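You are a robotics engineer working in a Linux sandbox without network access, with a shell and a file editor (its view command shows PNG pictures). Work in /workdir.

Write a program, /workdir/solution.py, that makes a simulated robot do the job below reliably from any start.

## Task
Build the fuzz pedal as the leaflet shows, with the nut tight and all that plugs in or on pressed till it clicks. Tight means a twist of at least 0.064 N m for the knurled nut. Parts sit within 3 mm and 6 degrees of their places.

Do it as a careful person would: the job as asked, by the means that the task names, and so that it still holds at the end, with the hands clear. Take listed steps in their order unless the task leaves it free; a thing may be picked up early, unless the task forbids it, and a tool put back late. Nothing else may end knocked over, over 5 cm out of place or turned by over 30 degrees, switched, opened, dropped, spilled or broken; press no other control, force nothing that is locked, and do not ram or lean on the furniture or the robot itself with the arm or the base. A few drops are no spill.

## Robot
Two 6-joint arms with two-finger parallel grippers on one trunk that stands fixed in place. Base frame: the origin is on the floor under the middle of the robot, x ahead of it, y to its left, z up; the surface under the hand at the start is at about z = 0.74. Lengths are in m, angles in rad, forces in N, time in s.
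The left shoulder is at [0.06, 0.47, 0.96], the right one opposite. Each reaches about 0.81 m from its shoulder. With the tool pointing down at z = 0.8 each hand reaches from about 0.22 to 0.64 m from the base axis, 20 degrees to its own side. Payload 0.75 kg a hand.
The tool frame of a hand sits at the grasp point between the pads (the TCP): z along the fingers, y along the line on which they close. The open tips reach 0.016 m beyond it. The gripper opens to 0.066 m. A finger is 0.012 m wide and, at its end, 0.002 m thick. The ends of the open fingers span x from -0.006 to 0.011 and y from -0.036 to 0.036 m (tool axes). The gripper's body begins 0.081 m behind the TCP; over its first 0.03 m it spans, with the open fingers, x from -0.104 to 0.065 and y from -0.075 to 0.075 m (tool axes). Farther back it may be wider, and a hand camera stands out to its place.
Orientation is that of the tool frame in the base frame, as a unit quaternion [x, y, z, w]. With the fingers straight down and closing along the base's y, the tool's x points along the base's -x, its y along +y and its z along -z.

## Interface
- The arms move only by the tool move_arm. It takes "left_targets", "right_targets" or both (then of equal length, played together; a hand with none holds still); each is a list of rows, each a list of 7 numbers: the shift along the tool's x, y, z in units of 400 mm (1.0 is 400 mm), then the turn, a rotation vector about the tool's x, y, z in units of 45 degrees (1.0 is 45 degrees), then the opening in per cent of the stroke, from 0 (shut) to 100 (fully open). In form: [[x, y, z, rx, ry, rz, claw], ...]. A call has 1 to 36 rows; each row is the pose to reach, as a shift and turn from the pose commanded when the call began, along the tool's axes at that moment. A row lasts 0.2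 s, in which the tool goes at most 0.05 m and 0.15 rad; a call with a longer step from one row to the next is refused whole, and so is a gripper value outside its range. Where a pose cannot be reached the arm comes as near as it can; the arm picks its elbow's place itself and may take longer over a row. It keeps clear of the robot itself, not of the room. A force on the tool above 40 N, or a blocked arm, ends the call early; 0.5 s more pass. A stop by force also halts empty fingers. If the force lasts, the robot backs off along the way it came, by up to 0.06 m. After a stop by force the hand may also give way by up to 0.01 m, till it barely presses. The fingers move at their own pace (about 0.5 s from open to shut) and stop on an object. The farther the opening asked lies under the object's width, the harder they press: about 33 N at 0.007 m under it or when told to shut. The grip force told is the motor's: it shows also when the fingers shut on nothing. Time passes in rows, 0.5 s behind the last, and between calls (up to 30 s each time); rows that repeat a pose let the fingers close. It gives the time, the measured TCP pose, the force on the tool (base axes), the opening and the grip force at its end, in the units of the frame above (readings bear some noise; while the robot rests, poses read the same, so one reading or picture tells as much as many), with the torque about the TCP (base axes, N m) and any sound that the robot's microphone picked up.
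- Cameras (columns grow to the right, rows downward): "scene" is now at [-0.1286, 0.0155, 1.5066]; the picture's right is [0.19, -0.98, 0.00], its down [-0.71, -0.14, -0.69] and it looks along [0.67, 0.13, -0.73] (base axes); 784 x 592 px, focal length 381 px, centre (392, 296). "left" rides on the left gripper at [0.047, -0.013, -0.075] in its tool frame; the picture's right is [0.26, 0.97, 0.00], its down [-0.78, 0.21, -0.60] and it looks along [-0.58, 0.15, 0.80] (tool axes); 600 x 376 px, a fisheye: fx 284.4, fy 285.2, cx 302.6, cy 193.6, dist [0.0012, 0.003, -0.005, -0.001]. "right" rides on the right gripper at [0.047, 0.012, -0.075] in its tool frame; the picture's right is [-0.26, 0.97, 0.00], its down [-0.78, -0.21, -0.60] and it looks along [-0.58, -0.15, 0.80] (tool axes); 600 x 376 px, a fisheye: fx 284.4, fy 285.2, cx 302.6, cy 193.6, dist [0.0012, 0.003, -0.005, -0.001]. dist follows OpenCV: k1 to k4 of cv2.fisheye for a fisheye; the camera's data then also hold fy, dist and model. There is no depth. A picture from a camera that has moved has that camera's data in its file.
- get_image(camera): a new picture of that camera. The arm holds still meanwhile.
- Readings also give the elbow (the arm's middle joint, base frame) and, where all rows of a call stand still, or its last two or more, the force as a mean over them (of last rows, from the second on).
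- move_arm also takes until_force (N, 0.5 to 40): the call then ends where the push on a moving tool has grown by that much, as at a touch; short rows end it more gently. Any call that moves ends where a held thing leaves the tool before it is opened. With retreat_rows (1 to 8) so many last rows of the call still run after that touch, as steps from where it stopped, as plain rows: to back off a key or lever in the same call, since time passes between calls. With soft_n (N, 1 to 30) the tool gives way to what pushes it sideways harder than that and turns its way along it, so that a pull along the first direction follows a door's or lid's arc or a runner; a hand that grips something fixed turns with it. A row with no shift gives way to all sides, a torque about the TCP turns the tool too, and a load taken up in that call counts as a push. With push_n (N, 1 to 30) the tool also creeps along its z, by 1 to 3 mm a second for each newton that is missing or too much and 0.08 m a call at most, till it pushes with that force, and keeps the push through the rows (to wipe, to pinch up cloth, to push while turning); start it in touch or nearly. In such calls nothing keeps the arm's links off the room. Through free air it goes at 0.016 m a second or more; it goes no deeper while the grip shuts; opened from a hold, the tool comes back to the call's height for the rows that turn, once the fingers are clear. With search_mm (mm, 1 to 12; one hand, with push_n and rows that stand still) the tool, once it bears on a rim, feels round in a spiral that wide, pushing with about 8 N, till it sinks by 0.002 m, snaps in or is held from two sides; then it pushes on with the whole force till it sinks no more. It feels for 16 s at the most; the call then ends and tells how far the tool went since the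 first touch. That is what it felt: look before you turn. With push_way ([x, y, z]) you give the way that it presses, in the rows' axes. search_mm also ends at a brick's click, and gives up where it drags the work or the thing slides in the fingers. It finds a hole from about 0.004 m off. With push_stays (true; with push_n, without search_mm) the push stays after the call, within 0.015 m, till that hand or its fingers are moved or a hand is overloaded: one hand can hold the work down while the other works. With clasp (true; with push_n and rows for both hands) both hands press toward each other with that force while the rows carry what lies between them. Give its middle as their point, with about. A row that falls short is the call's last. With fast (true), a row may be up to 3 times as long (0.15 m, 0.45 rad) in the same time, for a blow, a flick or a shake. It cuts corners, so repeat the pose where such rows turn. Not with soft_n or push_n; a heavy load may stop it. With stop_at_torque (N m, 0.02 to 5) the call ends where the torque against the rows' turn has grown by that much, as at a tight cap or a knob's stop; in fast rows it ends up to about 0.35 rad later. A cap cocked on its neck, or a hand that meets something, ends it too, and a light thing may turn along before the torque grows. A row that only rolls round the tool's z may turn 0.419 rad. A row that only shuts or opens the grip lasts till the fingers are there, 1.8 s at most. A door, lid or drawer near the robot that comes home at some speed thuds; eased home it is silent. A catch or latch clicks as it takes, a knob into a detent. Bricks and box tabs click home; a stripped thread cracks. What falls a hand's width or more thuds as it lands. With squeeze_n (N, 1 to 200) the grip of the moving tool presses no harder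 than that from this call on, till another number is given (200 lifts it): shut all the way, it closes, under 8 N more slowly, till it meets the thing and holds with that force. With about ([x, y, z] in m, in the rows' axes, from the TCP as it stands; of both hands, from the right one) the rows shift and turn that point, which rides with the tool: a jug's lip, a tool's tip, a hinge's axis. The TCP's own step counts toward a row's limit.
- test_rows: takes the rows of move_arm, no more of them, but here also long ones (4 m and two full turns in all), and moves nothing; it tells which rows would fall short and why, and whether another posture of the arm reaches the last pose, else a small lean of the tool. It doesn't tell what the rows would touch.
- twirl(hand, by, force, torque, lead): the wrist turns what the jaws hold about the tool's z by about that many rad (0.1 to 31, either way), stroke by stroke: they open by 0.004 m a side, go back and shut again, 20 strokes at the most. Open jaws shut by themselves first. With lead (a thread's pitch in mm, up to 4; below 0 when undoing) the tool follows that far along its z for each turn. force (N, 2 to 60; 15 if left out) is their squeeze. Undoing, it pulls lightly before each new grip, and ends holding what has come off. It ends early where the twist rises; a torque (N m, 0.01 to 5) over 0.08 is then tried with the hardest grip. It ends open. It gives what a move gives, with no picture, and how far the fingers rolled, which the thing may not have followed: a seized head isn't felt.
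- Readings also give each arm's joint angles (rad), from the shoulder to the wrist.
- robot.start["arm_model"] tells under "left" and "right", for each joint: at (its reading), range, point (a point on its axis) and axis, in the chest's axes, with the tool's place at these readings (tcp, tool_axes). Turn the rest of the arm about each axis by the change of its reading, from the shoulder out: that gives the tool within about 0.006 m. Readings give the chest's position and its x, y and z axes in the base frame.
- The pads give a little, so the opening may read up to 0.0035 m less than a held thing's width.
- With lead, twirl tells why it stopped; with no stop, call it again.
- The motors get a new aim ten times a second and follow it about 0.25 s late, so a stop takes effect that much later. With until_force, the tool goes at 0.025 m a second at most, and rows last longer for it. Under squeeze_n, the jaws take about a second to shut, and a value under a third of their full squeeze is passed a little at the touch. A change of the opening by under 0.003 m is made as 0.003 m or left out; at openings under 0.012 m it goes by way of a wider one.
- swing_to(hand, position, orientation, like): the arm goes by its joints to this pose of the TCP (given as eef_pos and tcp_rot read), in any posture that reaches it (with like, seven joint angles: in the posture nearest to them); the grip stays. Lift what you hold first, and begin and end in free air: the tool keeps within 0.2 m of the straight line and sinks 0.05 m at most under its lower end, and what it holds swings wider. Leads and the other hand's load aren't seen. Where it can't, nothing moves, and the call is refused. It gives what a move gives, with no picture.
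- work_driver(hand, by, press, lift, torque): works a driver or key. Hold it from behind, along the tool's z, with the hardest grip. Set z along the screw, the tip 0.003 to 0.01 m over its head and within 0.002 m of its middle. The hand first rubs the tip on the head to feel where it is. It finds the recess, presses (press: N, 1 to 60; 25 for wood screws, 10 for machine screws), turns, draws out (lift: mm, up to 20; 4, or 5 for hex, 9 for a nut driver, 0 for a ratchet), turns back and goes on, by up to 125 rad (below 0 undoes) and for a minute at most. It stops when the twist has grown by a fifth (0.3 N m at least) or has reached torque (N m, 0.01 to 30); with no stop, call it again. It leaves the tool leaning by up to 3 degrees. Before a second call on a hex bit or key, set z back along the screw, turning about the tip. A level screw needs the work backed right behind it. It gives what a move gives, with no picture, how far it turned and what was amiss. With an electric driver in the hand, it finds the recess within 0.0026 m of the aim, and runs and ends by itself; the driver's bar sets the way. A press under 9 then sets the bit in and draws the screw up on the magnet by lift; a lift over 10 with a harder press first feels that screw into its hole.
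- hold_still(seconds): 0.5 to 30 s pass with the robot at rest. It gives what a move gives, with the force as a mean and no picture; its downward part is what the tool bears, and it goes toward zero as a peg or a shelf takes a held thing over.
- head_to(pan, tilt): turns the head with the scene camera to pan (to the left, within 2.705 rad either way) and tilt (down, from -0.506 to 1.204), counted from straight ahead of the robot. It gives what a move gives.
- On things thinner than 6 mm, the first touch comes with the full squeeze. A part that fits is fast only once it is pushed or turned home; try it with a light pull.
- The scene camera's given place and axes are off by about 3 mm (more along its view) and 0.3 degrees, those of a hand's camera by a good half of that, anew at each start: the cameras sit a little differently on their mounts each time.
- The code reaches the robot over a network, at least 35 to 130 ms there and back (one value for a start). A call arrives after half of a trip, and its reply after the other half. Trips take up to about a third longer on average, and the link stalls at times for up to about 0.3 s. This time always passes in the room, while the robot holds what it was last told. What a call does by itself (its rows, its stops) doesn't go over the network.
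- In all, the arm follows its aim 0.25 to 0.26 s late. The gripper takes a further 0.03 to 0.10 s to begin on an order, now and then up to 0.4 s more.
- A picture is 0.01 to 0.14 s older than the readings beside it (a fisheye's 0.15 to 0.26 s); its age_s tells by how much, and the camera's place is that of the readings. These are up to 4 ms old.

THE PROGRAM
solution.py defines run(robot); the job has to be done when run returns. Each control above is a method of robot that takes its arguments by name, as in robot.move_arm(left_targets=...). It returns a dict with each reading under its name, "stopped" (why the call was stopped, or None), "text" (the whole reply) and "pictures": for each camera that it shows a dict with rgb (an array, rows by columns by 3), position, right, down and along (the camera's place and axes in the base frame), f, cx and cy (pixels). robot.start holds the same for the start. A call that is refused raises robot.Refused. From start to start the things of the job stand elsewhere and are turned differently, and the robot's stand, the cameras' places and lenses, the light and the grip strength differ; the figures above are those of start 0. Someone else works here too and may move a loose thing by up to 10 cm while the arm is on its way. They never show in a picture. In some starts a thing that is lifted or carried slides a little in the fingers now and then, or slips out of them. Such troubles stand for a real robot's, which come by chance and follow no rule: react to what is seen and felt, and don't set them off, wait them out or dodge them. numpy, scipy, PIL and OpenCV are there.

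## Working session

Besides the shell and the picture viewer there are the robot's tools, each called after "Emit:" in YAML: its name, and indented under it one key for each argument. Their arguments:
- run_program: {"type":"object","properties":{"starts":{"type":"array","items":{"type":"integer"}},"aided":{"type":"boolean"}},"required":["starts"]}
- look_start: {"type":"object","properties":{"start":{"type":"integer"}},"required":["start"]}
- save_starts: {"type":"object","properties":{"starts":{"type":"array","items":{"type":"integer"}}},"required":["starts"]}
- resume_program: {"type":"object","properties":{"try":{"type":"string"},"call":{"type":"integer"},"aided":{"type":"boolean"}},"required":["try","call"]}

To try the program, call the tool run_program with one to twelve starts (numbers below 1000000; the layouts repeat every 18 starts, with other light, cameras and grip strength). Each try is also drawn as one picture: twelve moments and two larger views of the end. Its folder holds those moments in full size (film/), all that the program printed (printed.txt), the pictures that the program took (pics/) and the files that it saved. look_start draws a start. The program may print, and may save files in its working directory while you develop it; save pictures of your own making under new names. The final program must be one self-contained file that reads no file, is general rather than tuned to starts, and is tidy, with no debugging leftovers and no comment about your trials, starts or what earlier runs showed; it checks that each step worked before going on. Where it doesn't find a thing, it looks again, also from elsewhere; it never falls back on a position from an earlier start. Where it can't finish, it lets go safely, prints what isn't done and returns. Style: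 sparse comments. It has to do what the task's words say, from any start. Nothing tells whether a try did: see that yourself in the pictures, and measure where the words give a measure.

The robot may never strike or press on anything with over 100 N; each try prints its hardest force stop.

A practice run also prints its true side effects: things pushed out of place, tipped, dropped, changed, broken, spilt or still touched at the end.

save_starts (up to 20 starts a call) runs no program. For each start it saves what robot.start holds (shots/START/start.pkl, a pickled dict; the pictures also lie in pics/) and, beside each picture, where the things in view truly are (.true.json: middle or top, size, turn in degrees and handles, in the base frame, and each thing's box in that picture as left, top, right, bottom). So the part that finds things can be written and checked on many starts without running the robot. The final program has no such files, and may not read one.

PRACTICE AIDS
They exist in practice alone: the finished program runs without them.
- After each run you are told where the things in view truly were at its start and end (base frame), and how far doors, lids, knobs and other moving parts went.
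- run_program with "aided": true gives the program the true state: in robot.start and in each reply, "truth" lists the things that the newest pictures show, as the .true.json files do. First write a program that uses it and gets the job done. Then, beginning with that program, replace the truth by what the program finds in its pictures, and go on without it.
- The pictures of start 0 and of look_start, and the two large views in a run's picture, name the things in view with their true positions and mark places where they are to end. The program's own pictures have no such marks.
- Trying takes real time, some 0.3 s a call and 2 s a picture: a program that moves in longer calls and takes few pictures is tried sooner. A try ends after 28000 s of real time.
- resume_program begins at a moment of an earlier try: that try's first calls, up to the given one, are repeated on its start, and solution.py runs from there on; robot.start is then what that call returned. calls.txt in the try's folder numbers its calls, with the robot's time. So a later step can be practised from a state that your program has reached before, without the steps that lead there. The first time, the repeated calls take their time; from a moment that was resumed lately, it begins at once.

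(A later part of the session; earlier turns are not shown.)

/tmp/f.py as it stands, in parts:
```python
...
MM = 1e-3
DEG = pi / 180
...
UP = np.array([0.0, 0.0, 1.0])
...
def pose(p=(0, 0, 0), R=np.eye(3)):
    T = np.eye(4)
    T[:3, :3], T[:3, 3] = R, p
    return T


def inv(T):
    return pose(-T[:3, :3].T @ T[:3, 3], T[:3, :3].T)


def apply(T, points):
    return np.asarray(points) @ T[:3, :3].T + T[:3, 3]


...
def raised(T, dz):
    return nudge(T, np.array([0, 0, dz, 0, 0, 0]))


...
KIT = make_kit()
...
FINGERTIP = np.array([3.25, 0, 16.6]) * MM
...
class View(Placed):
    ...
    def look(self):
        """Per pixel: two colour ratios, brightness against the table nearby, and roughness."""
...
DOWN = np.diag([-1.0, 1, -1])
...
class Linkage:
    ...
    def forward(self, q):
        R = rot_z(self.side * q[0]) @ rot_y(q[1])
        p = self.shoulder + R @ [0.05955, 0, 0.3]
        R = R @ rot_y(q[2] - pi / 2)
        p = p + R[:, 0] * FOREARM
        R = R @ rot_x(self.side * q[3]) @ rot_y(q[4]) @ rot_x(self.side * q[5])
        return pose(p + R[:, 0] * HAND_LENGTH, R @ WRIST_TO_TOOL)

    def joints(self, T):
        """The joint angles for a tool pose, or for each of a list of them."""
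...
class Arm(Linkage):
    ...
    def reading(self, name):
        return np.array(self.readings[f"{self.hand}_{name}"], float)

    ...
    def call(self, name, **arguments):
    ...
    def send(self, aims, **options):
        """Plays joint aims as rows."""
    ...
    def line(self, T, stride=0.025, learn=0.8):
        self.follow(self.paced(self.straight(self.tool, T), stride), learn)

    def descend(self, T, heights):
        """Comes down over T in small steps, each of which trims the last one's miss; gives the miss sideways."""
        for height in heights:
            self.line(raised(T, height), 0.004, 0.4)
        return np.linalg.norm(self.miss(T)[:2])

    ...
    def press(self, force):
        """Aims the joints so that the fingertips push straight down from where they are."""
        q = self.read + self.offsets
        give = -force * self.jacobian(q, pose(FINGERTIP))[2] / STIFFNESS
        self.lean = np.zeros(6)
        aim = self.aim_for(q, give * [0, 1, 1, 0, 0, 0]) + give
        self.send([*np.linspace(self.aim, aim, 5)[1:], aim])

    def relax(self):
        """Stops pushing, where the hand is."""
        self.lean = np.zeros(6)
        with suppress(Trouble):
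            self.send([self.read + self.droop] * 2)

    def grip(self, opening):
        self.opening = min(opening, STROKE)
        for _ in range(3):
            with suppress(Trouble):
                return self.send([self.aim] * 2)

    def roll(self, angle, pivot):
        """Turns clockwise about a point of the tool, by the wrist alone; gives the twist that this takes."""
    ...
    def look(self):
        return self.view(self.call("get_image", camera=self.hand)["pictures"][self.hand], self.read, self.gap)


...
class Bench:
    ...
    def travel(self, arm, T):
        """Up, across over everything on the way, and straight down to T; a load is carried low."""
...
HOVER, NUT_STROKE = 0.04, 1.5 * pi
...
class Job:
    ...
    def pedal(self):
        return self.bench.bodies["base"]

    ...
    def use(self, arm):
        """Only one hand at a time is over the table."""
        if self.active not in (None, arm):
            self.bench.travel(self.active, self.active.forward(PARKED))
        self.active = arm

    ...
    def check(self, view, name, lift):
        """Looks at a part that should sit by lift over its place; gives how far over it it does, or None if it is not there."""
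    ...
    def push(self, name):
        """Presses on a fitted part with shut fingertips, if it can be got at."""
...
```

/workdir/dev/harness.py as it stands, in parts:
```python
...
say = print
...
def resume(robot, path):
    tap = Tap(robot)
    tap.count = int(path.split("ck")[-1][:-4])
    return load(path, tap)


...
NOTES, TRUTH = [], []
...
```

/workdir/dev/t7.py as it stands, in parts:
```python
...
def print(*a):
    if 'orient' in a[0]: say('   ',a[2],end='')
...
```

```bash
cd /workdir && cat dev/nutlib.py dev/pops.py; echo -----; cat dev/x11.py; echo -----; cat dev/x12.py; echo ----; cat dev/x8.py; cat dev/rs.sh dev/build.sh; grep -n "twirl" -B3 -A8 runs/036_start14/log.txt | cut -c1-330 | head -80
```

```text
np.set_printoptions(precision=3, suppress=True, linewidth=200)
def truth_of(*names):
    return [(t['name'][:8],t['centre'],t['yaw'],t['tilt']) for t in TRUTH if any(n in t['name'] for n in names)]
def roll(arm, angle, **kw):
    aim=arm.aim+np.eye(6)[5]*arm.side*angle
    arm.send([aim,aim], **kw)
def state(arm,T,tag):
    print(tag,'tcp',(arm.tool[:3,3]-T[:3,3])*1e3,'lag',round((arm.aim-arm.read)[5]*1e3,1),'q5',round(arm.read[5],3),'F',arm.reading('ft_force'),'Mz',arm.reading('moment')[2],'gap',arm.gap)
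def seen(job,arm):
    note("on", arm.look(), [job.pedal], [], 0, np.zeros(6)); print('    ',truth_of('knurled','cover','foot'))
def state(arm,T,tag):
    print(tag,'tcp',np.round((arm.tool[:3,3]-T[:3,3])*1e3,1),'tilt',np.round(arm.tool[:2,2]/DEG,1),'lag',round((arm.aim-arm.read)[5]*1e3,1),'q5',round(arm.read[5],2),'Fz',arm.reading('ft_force')[2],'Mz',arm.reading('moment')[2],'gap',arm.gap,arm.reading('grip_force'))
def seen(job,arm):
    note("on", arm.look(), [job.pedal], [], 0, np.zeros(6)); print('    ',[(t['name'][:2],t['centre'][2],t['yaw'],t['tilt']) for t in TRUTH if any(n in t['name'] for n in ('knurled','cover','foot'))])
def side_view(job,arm,tag):
    axis=apply(job.pedal.T,KIT['nut'].place[:3,3])
    for yaw in (90,-90,0,180):
        R=job.pedal.T[:3,:3]@rot_z(yaw*DEG+pi/2)@DOWN
        T=pose(axis+R@[0.075,-0.012,-0.012],R)
        if arm.leeway(T)>0 and job.bench.clearance(T,0.066,None)>1: break
    arm.opening=STROKE; job.bench.travel(arm,T); seen(job,arm)
import re,sys,glob,collections
C=collections.Counter()
for d in sorted(sum((glob.glob(f'runs/{r}_start*') for r in sys.argv[1:]),[])):
    calls=[l.split() for l in open(d+'/calls.txt') if l[0].isdigit()]
    imgs=[int(c[0]) for c in calls if c[3]=='get_image']
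    t=open(d+'/log.txt').read()
    if 'nut on' not in t: continue
    t=t.split('nut on')[1].split('===== cap')[0]
    row=[]
    for s in t.split('NUT ')[1:]:
        head=s.split('\n')[0]
        body=s.split('PUSH')[0]
        n=len(re.search(r'twists \[([^\]]*)\]',body).group(1).split()) if 'twists' in body else 0
        ev=[]
        for c,w in re.findall(r'\[(\d+) move_arm\] heard: (.*)',body):
            c=int(c); g=max(i for i in imgs if i<c); k=c-g-8
            ph='grip' if k==-1 else 'press' if k==0 else f'r{k}' if 0<k<=n else 'relax' if k==n+1 else 'open' if k==n+2 else f'x{k-n}'
            ev.append(f"{ph}:{w.replace('pop','P').replace('snap','s').replace(', ','')}"); C[(ph if n==4 or not ph[1].isdigit() else 'fine',w)]+=1
        row.append(' '.join(ev) or '-')
    print(d[5:],' | '.join(row))
for k,v in sorted(C.items()): print(k,v)
-----
LAST = "white jack"


def start(robot):
    job = Job(Tap(robot))
    plain, which = Job.arrange, int(abs(robot.start["left_eef_pos"][0]) * 1e6)

    def build(self):
        job.survey()
        job.persist("placing the base", job.arrange)
        checkpoint(job, "arranged")
        B = job.bench.bodies
        first = job.planner.builder.hand == "right"
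        B["black jack"].T = rolled(B["black jack"], 90 if first else 180)
        B["cap"].T = rolled(B["cap"], 180)
        for _ in range(3):
            def flip():
                body = job.bench.bodies["cap"]
                if body.T[2, 2] > 0.9: return True
                move = job.planner.boldly(lambda: job.planner.staging(body))
                print("cap move", bool(move), move and move.goal[2, :3])
                if not move: return True
                job.take(move); job.put_down(move)
                return move.goal[2, 2] > 0.9
        try: job.persist("cap", flip, 6); job.recover()
        except Stuck as e: print(e)
        for name in ORDER[:5]:
            print("=====", name)
            if name == "black jack":
                Job.seat = lambda s, a, T, p, patient, f=Job.seat: f(s, a, T, p, False)
                job.persist("jack", lambda: job.fit(name), 8)
                job.planner.assemble(job.fitted)
                job.mend([name])
            else:
                job.add(name)
    Job.build = build
    return job


def finish(job):
    say(f"fitted {len(job.fitted)} unlatched {job.unlatched} real {time.time() - T0:.0f}")
-----
LAST = None
def truth_of(*names):
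    return [(t['name'][:4], np.round(np.array(t['centre']) * 1e3, 1).tolist(), t['yaw'], t['tilt']) for t in TRUTH if any(n in t['name'] for n in names)]

def run(robot):
    job = resume(robot, CK)
    self, arm = job, job.planner.builder
    def seen(tag):
        arm.look()
        print("   ", tag, "unl", job.unlatched, truth_of('knurled', 'foot', 'cover'), "F", arm.reading("ft_force"), "M", arm.reading("moment"), "tip", apply(arm.tool, FINGERTIP) * 1e3)
    def stroke(tag, press, steps, squeeze=200):
        print("==", tag)
        def grasp(height):
            tip = apply(self.pedal.T, KIT["nut"].place[:3, 3]) + height * UP
            q = arm.joints(pose(tip + FINGERTIP[2] * UP, DOWN))
            turn = arm.forward(np.r_[q[:5], -arm.side * NUT_STROKE / 2])[:3, :3]
            return pose(tip - turn @ FINGERTIP, turn)
        self.use(arm)
        arm.opening = 0.031
        self.bench.travel(arm, grasp(0.032))
        expected = max(6 * MM - self.turned / (2 * pi) * 0.9 * MM, 0)
        height = self.check(arm.look(), "nut", expected) or expected
        T = grasp(np.clip(height, 0, 6 * MM) + 2.5 * MM)
        arm.line(raised(T, 0.017))
        arm.descend(T, np.array([12, 8, 5, 2, 0]) * MM)
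        seen("open")
        arm.opening = 0
        arm.send([arm.aim] * 6, squeeze_n=squeeze)
        seen("grip")
        pivot = apply(inv(arm.tool) @ T, FINGERTIP) * [1, 0, 1]
        if press:
            arm.press(press)
            seen("press")
        for step in steps:
            arm.roll(step * DEG, pivot)
            self.turned += step * DEG
            seen(f"roll {step}")
        arm.relax()
        seen("relax")
        arm.grip(0.031)
        seen("opened")
        arm.line(raised(arm.tool, 0.025), learn=0)
        if job.unlatched > 0:
            job.push("switch")
    PLAN(stroke)
    say("done", job.unlatched)
CK = '/workdir/runs/062_start123/ck620.pkl'
def PLAN(stroke):
    stroke("as is", 7, [10, 10, 10, 20, 20, 70, 70])
    stroke("press 14", 14, [10, 20, 40, 70, 70])
    stroke("no press", 0, [10, 20, 40, 70, 70])
    stroke("soft", 7, [10, 20, 40, 70, 70], 10)
----
LAST = None


def start(robot):
    return Job(Tap(robot))


def finish(job):
    say(f"fitted {len(job.fitted)} unlatched {job.unlatched} pops {job.sounds.count('pop')} tight {job.tight} real {time.time() - T0:.0f} cpu {time.process_time():.0f} mem {__import__('resource').getrusage(0).ru_maxrss // 1024}")
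#!/bin/bash
# rs.sh RUNDIRPREFIX CALL [LASTPART]
cd /workdir; R=$(ls -d runs/$1*); (cat dev/x8.py; cat <<EOT
LAST='$3'
def start(robot):
    job=resume(robot,'/workdir/$R/ck$2.pkl'); job.planner.parts.update({k:v for k,v in KIT.items() if k!='base'})
    for b in job.bench.others('base'):
        if b.name in KIT: b.model=KIT[b.name].model
    return job
EOT
) > dev/x9.py; dev/build.sh dev/x9.py
#!/bin/bash
cd /workdir; cat src/*.py | sed 's/^    job = Job(robot)$/    job = start(robot)/' > solution.py; cat dev/harness.py "${1:-dev/x8.py}" >> solution.py; python3 -m py_compile solution.py && wc -l solution.py
15-  note 6 on base score 0.00 d [0. 0. 0.] [0. 0. 0.]
16-[('pedal co', [0.425, -0.075, 0.76], 66.0, 0), ('knurled ', [0.446, -0.084, 0.788], -143.0, 1)]
17-== checkpoint 639 nut on t=1026.4 real=50
18:   [640 twirl] fingers rolled: 4.887 | strokes: 9
19-TWIRL [ 2.19  4.89 -3.66] [-4.7 -4.2  0.4] [0.01 0.03 0.05] [0.77 0.86 1.09 0.06 1.17 2.67] 0.0518
20:  note 7 twirled base score 0.00 d [0. 0. 0.] [0. 0. 0.]
21-[('pedal co', [0.426, -0.074, 0.76], 66.0, 0), ('knurled ', [0.446, -0.084, 0.788], -64.0, 0)]
22:   [642 twirl] fingers rolled: 4.643 | strokes: 5 | stopped: the twist at the wrist rose to the torque asked for
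23-TWIRL [-2.24  3.24 -7.31] [-1.7 -1.2  0. ] [0.   0.09 0.01] [0.76 0.87 1.1  0.09 1.17 2.04] 0.0655
24:  note 8 twirled base score 0.00 d [0. 0. 0.] [0. 0. 0.]
25-[('pedal co', [0.427, -0.074, 0.76], 66.0, 0), ('knurled ', [0.446, -0.083, 0.788], 43.0, 0)]
26:   [644 twirl] fingers rolled: 6.283 | strokes: 7
27-TWIRL [-0.35  2.98 -6.81] [0.2 1.1 0.4] [-0.01 -0.06  0.03] [0.76 0.87 1.09 0.09 1.16 1.41] 0.0661
28:  note 9 twirled base score 0.00 d [0. 0. 0.] [0. 0. 0.]
29-[('pedal co', [0.428, -0.074, 0.76], 67.0, 0), ('knurled ', [0.448, -0.082, 0.787], 90.0, 0)]
30:   [646 twirl] fingers rolled: 6.283 | strokes: 6
31-TWIRL [ 3.94  4.2  -7.43] [2.1 1.9 3.2] [-0.11 -0.04  0.  ] [ 0.76  0.89  1.06  0.08  1.16 -0.1 ] 0.0658
32:  note 10 twirled base score 0.00 d [0. 0. 0.] [0. 0. 0.]
33-[('pedal co', [0.429, -0.075, 0.76], 67.0, 0), ('knurled ', [0.449, -0.083, 0.786], 134.0, 0)]
```

```bash
cd /workdir && ls -d runs/063* runs/03[5-9]* runs/04[0-3]*; cat runs/063*/log.txt | grep -v "note" | cut -c1-300 | head -90; grep -c "heard" runs/036_start14/log.txt; tail -30 runs/036_start14/log.txt | cut -c1-250; cat dev/harness.py
```

```text
runs/035_start14
runs/036_start14
runs/037_start14
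runs/038_start14
runs/039_start14
runs/040_start14
runs/041_start14
runs/042_start14
runs/043_start14
runs/063_start123
== as is
    open unl 0 [('peda', [314.0, -89.0, 760.0], 0.0, 0), ('foot', [314.0, -111.0, 777.0], 180.0, 0), ('knur', [314.0, -111.0, 788.0], 102.0, 0)] F [-1.3 -0.7  0.5] M [-0.02  0.06 -0.01] tip [ 308.5  -112.12  784.42]
    grip unl 0 [('peda', [314.0, -89.0, 760.0], 0.0, 0), ('foot', [314.0, -111.0, 777.0], 180.0, 0), ('knur', [314.0, -111.0, 788.0], 102.0, 0)] F [ 0.  -1.5  2.9] M [0.01 0.01 0.  ] tip [ 308.57 -111.96  784.43]
    press unl 0 [('peda', [314.0, -89.0, 760.0], 0.0, 0), ('foot', [314.0, -111.0, 777.0], 180.0, 0), ('knur', [314.0, -111.0, 788.0], 102.0, 0)] F [ 0.   0.3 11.6] M [ 0.03  0.08 -0.01] tip [ 308.47 -112.06  784.33]
    roll 10 unl 0 [('peda', [314.0, -89.0, 760.0], 0.0, 0), ('foot', [314.0, -111.0, 777.0], 180.0, 0), ('knur', [314.0, -111.0, 788.0], 92.0, 0)] F [1.6 0.6 9.3] M [-0.01 -0.04  0.06] tip [ 308.32 -112.34  784.41]
    roll 10 unl 0 [('peda', [314.0, -89.0, 760.0], 0.0, 0), ('foot', [314.0, -111.0, 777.0], 180.0, 0), ('knur', [314.0, -111.0, 788.0], 82.0, 0)] F [0.  1.8 8.4] M [-0.06  0.02  0.08] tip [ 308.2  -111.89  784.09]
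   [639 move_arm] heard: pop
    roll 10 unl 1 [('peda', [314.0, -89.0, 760.0], 0.0, 0), ('foot', [314.0, -111.0, 777.0], 179.0, 0), ('knur', [314.0, -111.0, 788.0], 72.0, 0)] F [ 1.8  2.1 10.4] M [-0.06  0.02  0.07] tip [ 308.28 -111.89  783.87]
    roll 20 unl 1 [('peda', [314.0, -89.0, 760.0], 0.0, 0), ('foot', [314.0, -111.0, 777.0], 179.0, 1), ('knur', [314.0, -112.0, 788.0], 52.0, 1)] F [ 1.6  2.2 10.5] M [-0.05 -0.01  0.07] tip [ 308.18 -111.88  784.22]
    roll 20 unl 1 [('peda', [314.0, -89.0, 760.0], 0.0, 0), ('foot', [314.0, -112.0, 777.0], 179.0, 1), ('knur', [314.0, -112.0, 788.0], 32.0, 1)] F [ 2.   2.2 10.4] M [-0.09  0.03  0.08] tip [ 308.55 -111.93  784.16]
    roll 70 unl 1 [('peda', [314.0, -89.0, 760.0], 0.0, 0), ('foot', [313.0, -112.0, 777.0], 179.0, 2), ('knur', [313.0, -112.0, 788.0], -38.0, 2)] F [2.1 1.6 9. ] M [-0.05  0.09  0.06] tip [ 308.78 -111.9   784.25]
    roll 70 unl 1 [('peda', [314.0, -89.0, 760.0], -1.0, 0), ('foot', [313.0, -111.0, 777.0], 179.0, 2), ('knur', [313.0, -111.0, 787.0], -107.0, 2)] F [ 1.7  2.  10.5] M [0.04 0.06 0.03] tip [ 309.27 -112.68  783.95]
    relax unl 1 [('peda', [314.0, -89.0, 760.0], -1.0, 0), ('foot', [313.0, -111.0, 777.0], 179.0, 2), ('knur', [313.0, -111.0, 788.0], -107.0, 2)] F [ 0.  -1.   1.9] M [-0.08  0.05  0.01] tip [ 309.37 -112.68  784.05]
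   [651 move_arm] heard: snap
    opened unl 0 [('peda', [314.0, -89.0, 760.0], -1.0, 0), ('foot', [314.0, -111.0, 777.0], 179.0, 0), ('knur', [314.0, -111.0, 788.0], -107.0, 0)] F [0.9 1.5 0.4] M [-0.05 -0.01  0.01] tip [ 309.42 -112.35  784.13]
== press 14
    open unl 0 [('peda', [314.0, -89.0, 760.0], -1.0, 0), ('foot', [314.0, -111.0, 777.0], 179.0, 0), ('knur', [314.0, -111.0, 788.0], -107.0, 0)] F [ 0.3 -0.5  1.7] M [-0.05  0.06  0.  ] tip [ 308.23 -111.45  784.59]
    grip unl 0 [('peda', [314.0, -88.0, 760.0], -1.0, 0), ('foot', [314.0, -111.0, 777.0], 179.0, 0), ('knur', [314.0, -111.0, 788.0], -106.0, 0)] F [-1.2  0.1  4.4] M [0.04 0.09 0.06] tip [ 308.55 -112.02  784.51]
    press unl 0 [('peda', [314.0, -88.0, 760.0], -1.0, 0), ('foot', [314.0, -111.0, 777.0], 179.0, 0), ('knur', [314.0, -111.0, 787.0], -106.0, 0)] F [ 0.8  0.9 16.7] M [ 0.02  0.01 -0.01] tip [ 308.55 -112.02  784.21]
    roll 10 unl 0 [('peda', [314.0, -88.0, 760.0], -1.0, 0), ('foot', [314.0, -111.0, 777.0], 179.0, 0), ('knur', [314.0, -111.0, 787.0], -110.0, 0)] F [ 0.5  2.4 14.3] M [ 0.   -0.01  0.07] tip [ 307.86 -112.11  783.3 ]
   [669 move_arm] heard: pop
    roll 20 unl 1 [('peda', [314.0, -88.0, 760.0], -1.0, 0), ('foot', [314.0, -111.0, 777.0], 179.0, 0), ('knur', [314.0, -111.0, 787.0], -130.0, 0)] F [ 2.3  2.7 12.5] M [-0.01 -0.06  0.11] tip [ 307.94 -111.75  782.97]
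    roll 40 unl 1 [('peda', [314.0, -89.0, 760.0], -1.0, 0), ('foot', [314.0, -111.0, 777.0], 179.0, 1), ('knur', [313.0, -111.0, 787.0], -170.0, 1)] F [ 2.5  3.8 12.6] M [-0.05 -0.05  0.03] tip [ 307.97 -111.6   782.96]
    roll 70 unl 1 [('peda', [314.0, -89.0, 760.0], -1.0, 0), ('foot', [313.0, -111.0, 777.0], 179.0, 2), ('knur', [313.0, -112.0, 787.0], 121.0, 2)] F [ 2.8  2.2 13.2] M [-0.12  0.06  0.09] tip [ 308.65 -111.71  782.97]
    roll 70 unl 1 [('peda', [314.0, -89.0, 760.0], -1.0, 0), ('foot', [313.0, -111.0, 777.0], 179.0, 2), ('knur', [313.0, -111.0, 787.0], 52.0, 2)] F [ 3.4  2.3 14.5] M [ 0.13 -0.01  0.04] tip [ 308.58 -112.4   782.48]
    relax unl 1 [('peda', [314.0, -89.0, 760.0], -1.0, 0), ('foot', [313.0, -111.0, 777.0], 179.0, 2), ('knur', [313.0, -111.0, 787.0], 52.0, 2)] F [-0.3  0.6  1.2] M [ 0.06 -0.03 -0.04] tip [ 308.68 -112.49  782.68]
   [679 move_arm] heard: snap
    opened unl 0 [('peda', [314.0, -89.0, 760.0], -1.0, 0), ('foot', [314.0, -111.0, 777.0], 179.0, 0), ('knur', [314.0, -111.0, 787.0], 52.0, 0)] F [ 0.4  0.6 -1.2] M [ 0.   -0.02  0.01] tip [ 308.69 -112.39  782.78]
== no press
    open unl 0 [('peda', [314.0, -89.0, 760.0], -1.0, 0), ('foot', [314.0, -111.0, 777.0], 179.0, 0), ('knur', [314.0, -111.0, 787.0], 52.0, 0)] F [-1.5 -2.9  0. ] M [ 0.04 -0.01 -0.06] tip [ 307.21 -112.7   785.12]
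    grip unl 0 [('peda', [314.0, -89.0, 760.0], -1.0, 0), ('foot', [314.0, -111.0, 777.0], 179.0, 0), ('knur', [314.0, -111.0, 787.0], 52.0, 0)] F [-1.6 -2.   2.3] M [-0.14  0.01 -0.04] tip [ 307.71 -112.4   784.92]
    roll 10 unl 0 [('peda', [314.0, -89.0, 760.0], -1.0, 0), ('foot', [314.0, -111.0, 777.0], 179.0, 0), ('knur', [314.0, -111.0, 787.0], 42.0, 0)] F [-1.7 -1.4  1.6] M [-0.17  0.01  0.07] tip [ 307.67 -112.09  784.9 ]
    roll 20 unl 0 [('peda', [314.0, -89.0, 760.0], -1.0, 0), ('foot', [314.0, -111.0, 777.0], 179.0, 0), ('knur', [314.0, -111.0, 787.0], 22.0, 0)] F [-2.  -2.3  0.6] M [-0.1   0.02  0.12] tip [ 307.75 -111.73  784.77]
   [697 move_arm] heard: pop
    roll 40 unl 1 [('peda', [314.0, -89.0, 760.0], -1.0, 0), ('foot', [314.0, -111.0, 778.0], 177.0, 0), ('knur', [314.0, -111.0, 788.0], -18.0, 0)] F [-1.4 -0.6  1.2] M [-0.03  0.07  0.  ] tip [ 308.46 -111.02  786.07]
    roll 70 unl 1 [('peda', [314.0, -89.0, 760.0], -1.0, 0), ('foot', [314.0, -111.0, 778.0], 177.0, 0), ('knur', [314.0, -111.0, 788.0], -89.0, 0)] F [ 0.3 -0.4  2.7] M [-0.05  0.07  0.05] tip [ 310.02 -110.89  785.74]
    roll 70 unl 1 [('peda', [314.0, -89.0, 760.0], -1.0, 0), ('foot', [314.0, -111.0, 778.0], 179.0, 1), ('knur', [315.0, -111.0, 787.0], -158.0, 1)] F [-1.1 -3.3  3.9] M [-0.13  0.04  0.09] tip [ 310.99 -112.17  785.43]
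    relax unl 1 [('peda', [314.0, -89.0, 760.0], -1.0, 0), ('foot', [314.0, -111.0, 778.0], 179.0, 1), ('knur', [314.0, -111.0, 788.0], -158.0, 1)] F [ 0.3 -0.9  0.9] M [ 0.01 -0.04  0.  ] tip [ 310.89 -112.31  785.55]
    opened unl 1 [('peda', [314.0, -89.0, 760.0], -1.0, 0), ('foot', [314.0, -110.0, 778.0], 179.0, 0), ('knur', [314.0, -110.0, 788.0], -158.0, 0)] F [ 0.3 -1.2 -0.6] M [ 0.03 -0.07  0.02] tip [ 310.8  -112.21  785.65]
PUSH switch 8 [-0.34  0.11  0.75] [ 1.   0.6 13.8]
   [716 move_arm] heard: snap
PUSH switch 14 [-0.24 -0.49 -0.25] [ 0.4  0.5 15.4]
== soft
    open unl 0 [('peda', [314.0, -89.0, 760.0], -1.0, 0), ('foot', [314.0, -111.0, 777.0], 179.0, 0), ('knur', [314.0, -111.0, 786.0], -158.0, 0)] F [0.  0.1 1.3] M [ 0.   -0.01 -0.03] tip [ 307.74 -110.94  784.49]
    grip unl 0 [('peda', [314.0, -89.0, 760.0], -1.0, 0), ('foot', [314.0, -111.0, 777.0], 179.0, 0), ('knur', [314.0, -111.0, 786.0], -158.0, 0)] F [-0.2 -0.9  3. ] M [ 0.08 -0.05 -0.06] tip [ 308.05 -112.2   783.31]
    press unl 0 [('peda', [314.0, -89.0, 760.0], -1.0, 0), ('foot', [314.0, -111.0, 777.0], 179.0, 0), ('knur', [314.0, -111.0, 786.0], -160.0, 0)] F [2.4 3.1 7. ] M [-0.04  0.    0.02] tip [ 307.74 -111.86  781.9 ]
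   [732 move_arm] heard: pop
    roll 10 unl 1 [('peda', [314.0, -89.0, 760.0], -1.0, 0), ('foot', [314.0, -112.0, 777.0], 179.0, 2), ('knur', [314.0, -112.0, 786.0], -172.0, 2)] F [-0.2  1.9  6.1] M [ 0.16 -0.08  0.07] tip [ 307.07 -112.71  781.09]
    roll 20 unl 1 [('peda', [314.0, -89.0, 760.0], -1.0, 0), ('foot', [314.0, -112.0, 778.0], 179.0, 3), ('knur', [313.0, -113.0, 787.0], 162.0, 3)] F [-0.1  1.4  5.5] M [ 0.11 -0.13  0.05] tip [ 306.64 -113.07  779.97]
    roll 40 unl 1 [('peda', [314.0, -90.0, 760.0], -1.0, 0), ('foot', [313.0, -113.0, 778.0], 179.0, 5), ('knur', [313.0, -114.0, 787.0], 122.0, 5)] F [1.7 1.5 3.7] M [ 0.12 -0.11  0.09] tip [ 307.09 -113.05  779.78]
    roll 70 unl 1 [('peda', [313.0, -90.0, 761.0], -1.0, 1), ('foot', [312.0, -113.0, 778.0], 177.0, 7), ('knur', [311.0, -114.0, 787.0], 52.0, 7)] F [2.  1.4 5.4] M [ 0.12 -0.08  0.08] tip [ 307.01 -113.17  779.31]
    roll 70 unl 1 [('peda', [313.0, -89.0, 761.0], -1.0, 2), ('foot', [311.0, -112.0, 778.0], 176.0, 9), ('knur', [309.0, -112.0, 787.0], -17.0, 9)] F [1.3 3.5 4. ] M [ 0.12 -0.03  0.07] tip [ 305.9  -113.16  778.69]
    relax unl 1 [('peda', [313.0, -89.0, 761.0], -1.0, 2), ('foot', [311.0, -111.0, 778.0], 176.0, 9), ('knur', [309.0, -111.0, 787.0], -17.0, 9)] F [1.  1.3 1.4] M [-0.04  0.    0.01] tip [ 306.1  -112.82  778.78]
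    opened unl 1 [('peda', [314.0, -89.0, 760.0], -1.0, 0), ('foot', [314.0, -111.0, 778.0], 180.0, 0), ('knur', [314.0, -111.0, 787.0], -14.0, 0)] F [ 0.5  1.6 -0.3] M [-0.07  0.    0.01] tip [ 306.49 -112.38  778.86]
PUSH switch 8 [-0.12 -0.36  0.6 ] [ 0.6 -0.9 10.7]
   [755 move_arm] heard: snap
PUSH switch 14 [ 0.31  0.27 -0.12] [ 1.9  2.4 16.5]
1
  note 1 inspect True nut score 0.56 d [1.28 0.16 0.07] [-0.03  0.04 -0.12]
   slid? 0.22 0.22 [ 1.2  -0.04  0.62  0.52  1.26 -0.63]
  note 2 inspect True nut score 0.22 d [1.38 0.11 0.05] [0.06 0.17 0.18]
  note 3 sight base score 0.71 d [0.61 0.49 0.28] [ 0.83 -0.03 -0.28]
      load on pedal [-3.    3.49 21.47  0.02  1.68 -0.05]
   slid? 0.24 0.27 [ 1.28 -0.12  0.65  1.07  1.9   0.08]
  note 4 inspect True nut score 0.24 d [1.4  0.07 0.05] [0.18 0.24 0.11]
  note 5 sight base score 0.73 d [ 0.04  0.17 -0.45] [ 0.32  0.18 -0.21]
      load on pedal [ 1.21 -1.69 22.36 -0.42  0.25  0.04]
   [638 move_arm] heard: pop
ENTER [-0.46 -0.73 15.08] [-0.84 -0.37  1.05] [-4.5 -4.1  5.8]
  note 6 on base score 0.00 d [0. 0. 0.] [0. 0. 0.]
[('pedal co', [0.425, -0.075, 0.76], 66.0, 0), ('knurled ', [0.446, -0.084, 0.788], -143.0, 1)]
== checkpoint 639 nut on t=1026.4 real=50
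   [640 twirl] fingers rolled: 4.887 | strokes: 9
TWIRL [ 2.19  4.89 -3.66] [-4.7 -4.2  0.4] [0.01 0.03 0.05] [0.77 0.86 1.09 0.06 1.17 2.67] 0.0518
  note 7 twirled base score 0.00 d [0. 0. 0.] [0. 0. 0.]
[('pedal co', [0.426, -0.074, 0.76], 66.0, 0), ('knurled ', [0.446, -0.084, 0.788], -64.0, 0)]
   [642 twirl] fingers rolled: 4.643 | strokes: 5 | stopped: the twist at the wrist rose to the torque asked for
TWIRL [-2.24  3.24 -7.31] [-1.7 -1.2  0. ] [0.   0.09 0.01] [0.76 0.87 1.1  0.09 1.17 2.04] 0.0655
  note 8 twirled base score 0.00 d [0. 0. 0.] [0. 0. 0.]
[('pedal co', [0.427, -0.074, 0.76], 66.0, 0), ('knurled ', [0.446, -0.083, 0.788], 43.0, 0)]
   [644 twirl] fingers rolled: 6.283 | strokes: 7
TWIRL [-0.35  2.98 -6.81] [0.2 1.1 0.4] [-0.01 -0.06  0.03] [0.76 0.87 1.09 0.09 1.16 1.41] 0.0661
  note 9 twirled base score 0.00 d [0. 0. 0.] [0. 0. 0.]
[('pedal co', [0.428, -0.074, 0.76], 67.0, 0), ('knurled ', [0.448, -0.082, 0.787], 90.0, 0)]
   [646 twirl] fingers rolled: 6.283 | strokes: 6
TWIRL [ 3.94  4.2  -7.43] [2.1 1.9 3.2] [-0.11 -0.04  0.  ] [ 0.76  0.89  1.06  0.08  1.16 -0.1 ] 0.0658
  note 10 twirled base score 0.00 d [0. 0. 0.] [0. 0. 0.]
[('pedal co', [0.429, -0.075, 0.76], 67.0, 0), ('knurled ', [0.449, -0.083, 0.786], 134.0, 0)]


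# ================= development harness =================
import pickle, os, time, io
np.set_printoptions(precision=2, suppress=True, linewidth=200)
BORING = ("left_", "right_", "chest", "head", "time_s", "left joints", "right joints")


say = print
if "draw" not in globals():
    LOGFILE = open("log.txt", "w", buffering=1)

    def print(*a):
        say(*a, file=LOGFILE)


class Tap:
    def __init__(self, robot):
        self.__dict__.update(robot=robot, start=robot.start, count=0, Refused=robot.Refused, quiet=False)

    def __getattr__(self, name):
        def call(**kw):
            self.count += 1
            r = getattr(self.robot, name)(**kw)
            if name == "get_image": TRUTH[:] = r.get("truth", [])
            extra = [l for l in r["text"].split("\n") if l and not l.startswith(BORING) and (name != "get_image" or "heard" in l)]
            if extra:
                print(f"   [{self.count} {name}]", " | ".join(extra))
            return r
        return call


class Pk(pickle.Pickler):
    def persistent_id(self, o):
        if isinstance(o, Tap): return ("robot",)
        if isinstance(o, type) and globals().get(o.__name__) is o and o.__module__ == __name__: return ("class", o.__name__)
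        if isinstance(o, Model):
            for k, p in KIT.items():
                if p.model is o: return ("kit", k)
            for k, m in FINGERS.items():
                if m is o: return ("finger", k)
        if isinstance(o, np.ndarray) and o.ndim == 3 and o.dtype == np.uint8:
            if id(o) not in SAVED:
                SAVED[id(o)] = o, f"{HERE}/im{len(SAVED):04d}.png"
                cv2.imwrite(SAVED[id(o)][1], o[:, :, ::-1])
            return ("im", SAVED[id(o)][1])
        return None

    def reducer_override(self, o):
        if isinstance(o, View):
            return object.__new__, (View,), {k: v for k, v in o.__dict__.items() if k not in ("look", "clear")}
        if type(o).__module__ == __name__ and not isinstance(o, (type, Exception)) and hasattr(o, "__dict__"):
            return object.__new__, (type(o),), o.__dict__
        return NotImplemented


SAVED, HERE, LOADED = {}, os.getcwd(), {}


def dump(name, o):
    with open(name + ".pkl", "wb") as f:
        Pk(f).dump(o)


def load(path, robot=None):
    class Un(pickle.Unpickler):
        def persistent_load(self, k):
            if k[0] == "robot": return robot
            if k[0] == "class": return globals()[k[1]]
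            if k[0] == "kit": return KIT[k[1]].model
            if k[0] == "finger": return FINGERS[k[1]]
            f = k[1] if os.path.exists(k[1]) else os.path.join(os.path.dirname(path), os.path.basename(k[1]))
            if f not in LOADED:
                LOADED[f] = np.ascontiguousarray(cv2.imread(f)[:, :, ::-1]); SAVED[id(LOADED[f])] = LOADED[f], f
            return LOADED[f]
    return Un(open(path, "rb")).load()


def checkpoint(job, tag=""):
    n = job.arms[0].robot.count
    dump(f"ck{n}", job)
    print(f"== checkpoint {n} {tag} t={job.arms[0].readings['time_s']} real={time.time() - T0:.0f}")


def resume(robot, path):
    tap = Tap(robot)
    tap.count = int(path.split("ck")[-1][:-4])
    return load(path, tap)


T0 = time.time()
NOTES, TRUTH = [], []


def note(tag, view, bodies, scene, score, d):
    print(f"  note {len(NOTES)} {tag} {bodies[0].name} score {score:.2f} d", d[:3] * 1e3, d[3:] / DEG)
    NOTES.append((tag, copy.copy(view), [b.at(b.T) for b in bodies], [b.at(b.T) for b in scene], score))
    dump(f"note{len(NOTES) - 1}", NOTES[-1])
    if TRUTH: pickle.dump(TRUTH, open(f"truth{len(NOTES) - 1}.pkl", "wb"))
    NOTES[-1] = None



LOG, plain_send = [], Arm.send


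def logged_send(self, aims, **options):
    text = plain_send(self, aims, **options)
    LOG.append((self.hand, self.aim_known and not options, self.aim, self.read, self.reading("ft_force"), self.reading("moment"), self.lean.copy()))
    pickle.dump(LOG, open("log.pkl", "wb"))
    return text


Arm.send = logged_send
```

```bash
cd /workdir && cat > dev/x13.py <<'E'
LAST = None
def truth_of(*names):
    return [(t['name'][:4], np.round(np.array(t['centre']) * 1e3, 1).tolist(), t['yaw'], t['tilt']) for t in TRUTH if any(n in t['name'] for n in names)]

def run(robot):
    job = resume(robot, CK)
    self, arm = job, job.planner.builder
    def seen(tag):
        arm.look()
        print("   ", tag, "unl", job.unlatched, truth_of('knurled', 'foot', 'cover'), "F", arm.reading("ft_force"), "M", arm.reading("moment"), "tip", apply(arm.tool, FINGERTIP) * 1e3, arm.gap, arm.reading("grip_force"))
    def stroke(tag, press, steps, squeeze=200, twirl=None):
        print("==", tag)
        def grasp(height):
            tip = apply(self.pedal.T, KIT["nut"].place[:3, 3]) + height * UP
            q = arm.joints(pose(tip + FINGERTIP[2] * UP, DOWN))
            turn = arm.forward(np.r_[q[:5], -arm.side * NUT_STROKE / 2 * (not twirl)])[:3, :3]
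            return pose(tip - turn @ FINGERTIP, turn)
        self.use(arm)
        arm.opening = 0.031
        self.bench.travel(arm, grasp(0.032))
        height = self.check(arm.look(), "nut", self.thread_left) or self.thread_left
        T = grasp(np.clip(height, 0, 6 * MM) + 2.5 * MM)
        arm.line(raised(T, 0.017))
        arm.descend(T, np.array([12, 8, 5, 2, 0]) * MM)
        seen("open")
        if twirl:
            arm.call("twirl", hand=arm.hand, by=twirl, force=squeeze, lead=0.9)
            self.turned += twirl
            arm.aim, arm.aim_known, arm.lean = arm.read + arm.droop, False, np.zeros(6)
            seen("twirled")
            arm.opening = 0.04
        else:
            arm.opening = 0
            arm.send([arm.aim] * 8, squeeze_n=squeeze)
            seen("grip")
            pivot = apply(inv(arm.tool) @ T, FINGERTIP) * [1, 0, 1]
            if press:
                arm.press(press)
                seen("press")
            for step in steps:
                arm.roll(step * DEG, pivot)
                self.turned += step * DEG
                seen(f"roll {step}")
            arm.relax()
            arm.grip(0.031)
            seen("opened")
        arm.line(raised(arm.tool, 0.025), learn=0)
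        arm.send([arm.aim], squeeze_n=200)
        if job.unlatched > 0:
            job.push("switch")
    PLAN(stroke)
    say("done", job.unlatched)
E
cat dev/x13.py - > dev/x14.py <<'E'
CK = '/workdir/runs/068_start141/ck566.pkl'
def PLAN(stroke):
    stroke("sq2", 0, [20, 40, 70, 70, 70], 2)
    stroke("sq4", 0, [20, 40, 70, 70, 70], 4)
    stroke("sq8", 0, [20, 40, 70, 70, 70], 8)
    stroke("sq4b", 0, [20, 40, 70, 70, 70], 4)
    stroke("twirl4", 0, [], 4, 4.0)
    stroke("twirl15", 0, [], 15, 4.0)
E
dev/build.sh dev/x14.py
```

```text
2728 solution.py
```

Emit:
resume_program:
  try: "runs/068_start141"
  call: 566
  aided: true

```text
start 141: the program ran to its end; ended at 1206 s after 146 calls; force stops 0; side effects: none; picture: runs/070_start141/film.png
truly, at the start (base frame, m): pedal base middle [0.287, -0.105, 0.75], turned 5.0 degrees; pedal cover middle [0.47, -0.148, 0.755], turned -91.0 degrees; switch washer middle [0.523, -0.236, 0.754], turned -73.0 degrees; circuit board middle [0.489, 0.093, 0.756], turned -98.0 degrees; pedal battery middle [0.416, 0.231, 0.748], turned 29.0 degrees; transistor middle [0.333, 0.167, 0.745], turned -110.0 degrees; transistor middle [0.446, -0.058, 0.745], turned -61.0 degrees; white jack socket middle [0.262, 0.092, 0.747], turned -18.0 degrees; black jack socket middle [0.494, 0.171, 0.747], turned 3.0 degrees; red potentiometer middle [0.579, 0.142, 0.748], turned 71.0 degrees; yellow potentiometer middle [0.433, 0.013, 0.748], turned -177.0 degrees; blue potentiometer middle [0.348, 0.078, 0.748], turned -52.0 degrees; foot switch middle [0.511, 0.239, 0.748], turned 83.0 degrees; knurled nut middle [0.549, -0.309, 0.744], turned 135.0 degrees; red knob middle [0.38, -0.076, 0.748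], turned -177.0 degrees; yellow knob middle [0.435, -0.306, 0.748], turned -178.0 degrees
truly, at the end (base frame, m): pedal base middle [0.309, -0.1, 0.75], turned 0.0 degrees; pedal cover middle [0.309, -0.1, 0.76], turned 0.0 degrees; switch washer middle [0.309, -0.122, 0.776], turned 130.0 degrees; circuit board middle [0.309, -0.084, 0.757], turned 0.0 degrees; pedal battery middle [0.309, -0.154, 0.757], turned 0.0 degrees; transistor middle [0.29, -0.122, 0.763], turned -91.0 degrees; transistor middle [0.327, -0.122, 0.763], turned 87.0 degrees; black jack socket middle [0.325, -0.094, 0.764], turned 0.0 degrees; red potentiometer middle [0.295, -0.046, 0.773], turned -180.0 degrees; yellow potentiometer middle [0.322, -0.046, 0.773], turned -90.0 degrees; blue potentiometer middle [0.309, -0.07, 0.773], turned 90.0 degrees; foot switch middle [0.309, -0.122, 0.777], turned 88.0 degrees; knurled nut middle [0.309, -0.122, 0.784], turned 68.0 degrees; red knob middle [0.38, -0.076, 0.748], turned -177.0 degrees; yellow knob middle [0.435, -0.306, 0.748], turned -178.0 degrees; blue knob middle [0.342, 0.024, 0.748], turned -61.0 degrees
done 0
```

```bash
cd /workdir && grep -v "note" runs/070_start141/log.txt | sed "s/('peda', /(/; s/('foot', /(/; s/('knur', /(/; s/\.0//g" | cut -c1-260
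```

```text
== sq2
    open unl 0 [([309, -96, 760], 1, 0), ([310, -117, 777], 90, 0), ([310, -117, 788], 165, 0)] F [-0.4  1.2  1.6] M [-06  01  0.  ] tip [ 303.96 -118.45  785.51] 0313 0.2
    grip unl 0 [([309, -97, 760], 1, 0), ([310, -118, 777], 90, 0), ([310, -119, 788], 165, 0)] F [-1.4  1.2  2.6] M [ 01  03 -02] tip [ 302.75 -1202  783.73] 0206 2.8
    roll 20 unl 0 [([309, -97, 760], 1, 0), ([310, -119, 777], 90, 0), ([310, -119, 788], 145, 0)] F [0.9 1.6 0.6] M [01 06 04] tip [ 302.42 -119.28  783.78] 0206 3
    roll 40 unl 0 [([309, -97, 760], 1, 0), ([309, -119, 777], 90, 0), ([309, -119, 788], 106, 0)] F [-1.3 -1.1  0.2] M [ 09 -03  09] tip [ 303.25 -118.14  783.83] 0206 3.1
    roll 70 unl 0 [([309, -97, 760], 1, 0), ([309, -119, 777], 90, 0), ([309, -119, 788], 39, 0)] F [-1.2 -0.6  0.7] M [ 09 -05  04] tip [ 305.45 -1191  783.53] 0208 3.4
    roll 70 unl 0 [([309, -97, 760], 1, 0), ([309, -119, 777], 90, 0), ([309, -119, 787], -27, 0)] F [0.1 0.7 1.4] M [04 01 0.  ] tip [ 306.65 -120.19  783.58] 0208 3.3
    roll 70 unl 0 [([309, -97, 760], 1, 0), ([309, -119, 777], 90, 0), ([309, -119, 787], -97, 0)] F [ 0.3 -0.1  2.3] M [0.   07 02] tip [ 305.25 -121.53  783.22] 0208 4.2
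    opened unl 0 [([309, -97, 760], 1, 0), ([309, -119, 777], 90, 0), ([309, -119, 787], -97, 0)] F [-1.  -1.5  0.1] M [ 06 -01  04] tip [ 305.41 -122.11  783.43] 0307 0
== sq4
    open unl 0 [([309, -97, 760], 1, 0), ([309, -119, 777], 90, 0), ([309, -119, 787], -97, 0)] F [0.5 0.7 0.3] M [-06  01 -04] tip [ 303.48 -120.2   784.82] 0307 0.2
    grip unl 0 [([309, -97, 760], 1, 0), ([309, -119, 777], 90, 0), ([309, -119, 787], -97, 0)] F [-0.2 -0.9  2.8] M [-01 -07 -03] tip [ 302.83 -120.78  783.72] 0197 5.5
    roll 20 unl 0 [([309, -97, 760], 1, 0), ([309, -119, 777], 90, 0), ([309, -119, 787], -117, 0)] F [0.6 0.1 1.2] M [ 03 -01  06] tip [ 302.65 -1206  783.57] 0197 5.3
    roll 40 unl 0 [([309, -98, 760], 1, 0), ([309, -119, 777], 90, 0), ([309, -119, 787], -157, 0)] F [0.6 1.9 2.2] M [-02 -02  06] tip [ 303.28 -118.87  783.14] 0197 5
   [610 move_arm] heard: pop
    roll 70 unl 1 [([309, -98, 760], 1, 0), ([309, -120, 777], 89, 3), ([308, -121, 787], 134, 3)] F [-0.3  0.   3.9] M [-09  02  0.1 ] tip [ 304.89 -119.74  783.51] 0197 4.7
    roll 70 unl 1 [([309, -98, 760], 1, 0), ([309, -120, 777], 89, 2), ([308, -120, 787], 65, 2)] F [-0.9 -0.4  1.3] M [ 0.13 -06  04] tip [ 305.99 -120.94  782.98] 0197 5
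    roll 70 unl 1 [([309, -98, 760], 1, 0), ([309, -119, 777], 89, 1), ([309, -119, 787], -5, 1)] F [0.8 1.1 3.4] M [-02  04  0.1 ] tip [ 305.19 -122.14  782.39] 0197 5.1
   [617 move_arm] heard: snap
    opened unl 0 [([309, -98, 760], 1, 0), ([309, -120, 777], 89, 0), ([309, -120, 787], -5, 0)] F [ 0.9  1.2 -0.9] M [-05  02 -02] tip [ 305.6  -121.72  782.48] 0309 0
== sq8
    open unl 0 [([309, -98, 760], 1, 0), ([309, -120, 777], 89, 0), ([309, -120, 787], -5, 0)] F [-1.5 -1.9  1.1] M [-05 -02 -03] tip [ 302.64 -121.32  782.73] 0309 0
    grip unl 0 [([309, -97, 760], 1, 0), ([309, -119, 777], 89, 0), ([309, -119, 787], -5, 0)] F [-1.3 -0.4  2.9] M [ 05 -01  05] tip [ 303.1  -120.77  782.54] 0206 7.4
    roll 20 unl 0 [([309, -97, 760], 1, 0), ([309, -119, 777], 89, 0), ([309, -119, 787], -24, 0)] F [-0.2  0.7  0.9] M [-05 -05  0.14] tip [ 302.81 -1205  782.4 ] 0206 7.4
   [635 move_arm] heard: pop
    roll 40 unl 1 [([309, -97, 760], 1, 0), ([309, -120, 777], 90, 1), ([309, -120, 786], -64, 1)] F [0.8 0.4 3.2] M [-07 -06  08] tip [ 303.17 -119.56  782.38] 0206 7.2
    roll 70 unl 1 [([309, -97, 760], 1, 0), ([308, -120, 777], 90, 3), ([308, -120, 787], -132, 3)] F [0.7 0.3 1.6] M [0.   0.   05] tip [ 3048 -119.52  782.53] 0204 7
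    roll 70 unl 1 [([309, -97, 760], 1, 0), ([308, -119, 778], 89, 4), ([307, -119, 787], 161, 4)] F [ 1.7 -0.4  2.3] M [-05  0.    08] tip [ 304.61 -120.15  782.18] 0204 7.6
    roll 70 unl 1 [([309, -97, 760], 1, 0), ([309, -119, 778], 89, 3), ([308, -118, 787], 92, 3)] F [ 0.4 -0.5  1.4] M [ 04 -05  06] tip [ 304.6  -120.95  782.19] 0204 7.7
    opened unl 1 [([309, -97, 760], 1, 0), ([309, -119, 778], 89, 0), ([309, -119, 787], 93, 0)] F [-0.5  0.1 -0.5] M [-05  0.    0.  ] tip [ 304.45 -121.28  782.29] 0313 0.1
PUSH switch 8 [-0.84 -0.65  0.89] [-1.4 -1.6 14.7]
   [656 move_arm] heard: snap
PUSH switch 14 [-0.72 -1.43  02] [ 0.6  1.2 16.5]
== sq4b
    open unl 0 [([309, -97, 760], 1, 0), ([309, -119, 777], 89, 0), ([309, -119, 786], 92, 0)] F [0.4 0.6 1.3] M [-02  02  02] tip [ 304.15 -119.86  782.8 ] 0311 0
    grip unl 0 [([309, -97, 760], 1, 0), ([309, -119, 777], 89, 0), ([309, -119, 786], 92, 0)] F [-0.2  1.1  3.4] M [ 05 -08 -02] tip [ 304.59 -120.24  782.2 ] 0206 3.6
    roll 20 unl 0 [([309, -97, 760], 1, 0), ([309, -120, 777], 89, 0), ([309, -120, 786], 74, 0)] F [0.4 3.5 0.7] M [-02  0.    08] tip [ 304.23 -120.71  782.28] 0206 4.4
    roll 40 unl 0 [([309, -98, 760], 0, 0), ([309, -120, 777], 89, 0), ([309, -120, 786], 33, 0)] F [-1.4 -0.8  0. ] M [ 0.13 -01  06] tip [ 303.99 -121.49  782.43] 0206 4.6
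    roll 70 unl 0 [([309, -98, 760], 0, 0), ([309, -121, 777], 89, 0), ([309, -121, 785], -37, 0)] F [1.  2.  4.1] M [-06  07  07] tip [ 304.18 -121.55  781.79] 0206 4.4
    roll 70 unl 0 [([309, -98, 760], 0, 0), ([309, -121, 777], 89, 0), ([309, -121, 785], -107, 0)] F [-0.1  0.6  0.4] M [ 07 -06  03] tip [ 304.37 -121.74  781.56] 0206 3.5
    roll 70 unl 0 [([309, -98, 760], 0, 0), ([309, -121, 777], 89, 0), ([309, -121, 785], -177, 0)] F [ 0.5 -0.5  2.4] M [0.11 05 04] tip [ 304.26 -121.54  781.1 ] 0206 4.5
    opened unl 0 [([309, -98, 760], 0, 0), ([309, -121, 777], 89, 0), ([309, -121, 785], -177, 0)] F [ 0.4  0.8 -0.4] M [-06  01  01] tip [ 304.58 -121.12  781.49] 0315 0.1
== twirl4
    open unl 0 [([309, -98, 760], 0, 0), ([309, -121, 777], 89, 0), ([309, -121, 785], -177, 0)] F [-0.1  1.2  1.6] M [-01  06 -07] tip [ 303.89 -121.24  782.59] 0315 0.1
   [694 twirl] heard: pop | fingers rolled: 3.211 | strokes: 5 | stopped: it has come off its thread and is still held
    twirled unl 1 [([309, -98, 760], 1, 0), ([309, -121, 777], 90, 0), ([309, -121, 785], -47, 0)] F [-0.5  1.3  2.4] M [-06  09 -08] tip [ 302.74 -121.5   777.36] 0193 17.6
   [696 move_arm] heard: snap
== twirl15
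    open unl 0 [([309, -98, 760], 1, 0), ([309, -121, 777], 91, 0), ([309, -121, 784], -46, 0)] F [0.8 1.5 0.9] M [-05  05 -01] tip [ 3054 -121.51  783.22] 0315 0.1
   [709 twirl] heard: pop | fingers rolled: 3.595 | strokes: 4 | stopped: it has come off its thread and is still held
    twirled unl 1 [([309, -100, 760], 0, 0), ([308, -122, 777], 88, 1), ([308, -122, 784], 67, 1)] F [-0.3 -1.   0.2] M [08 0.   03] tip [ 300.14 -1256  781.53] 0191 27.3
   [711 move_arm] heard: snap
```

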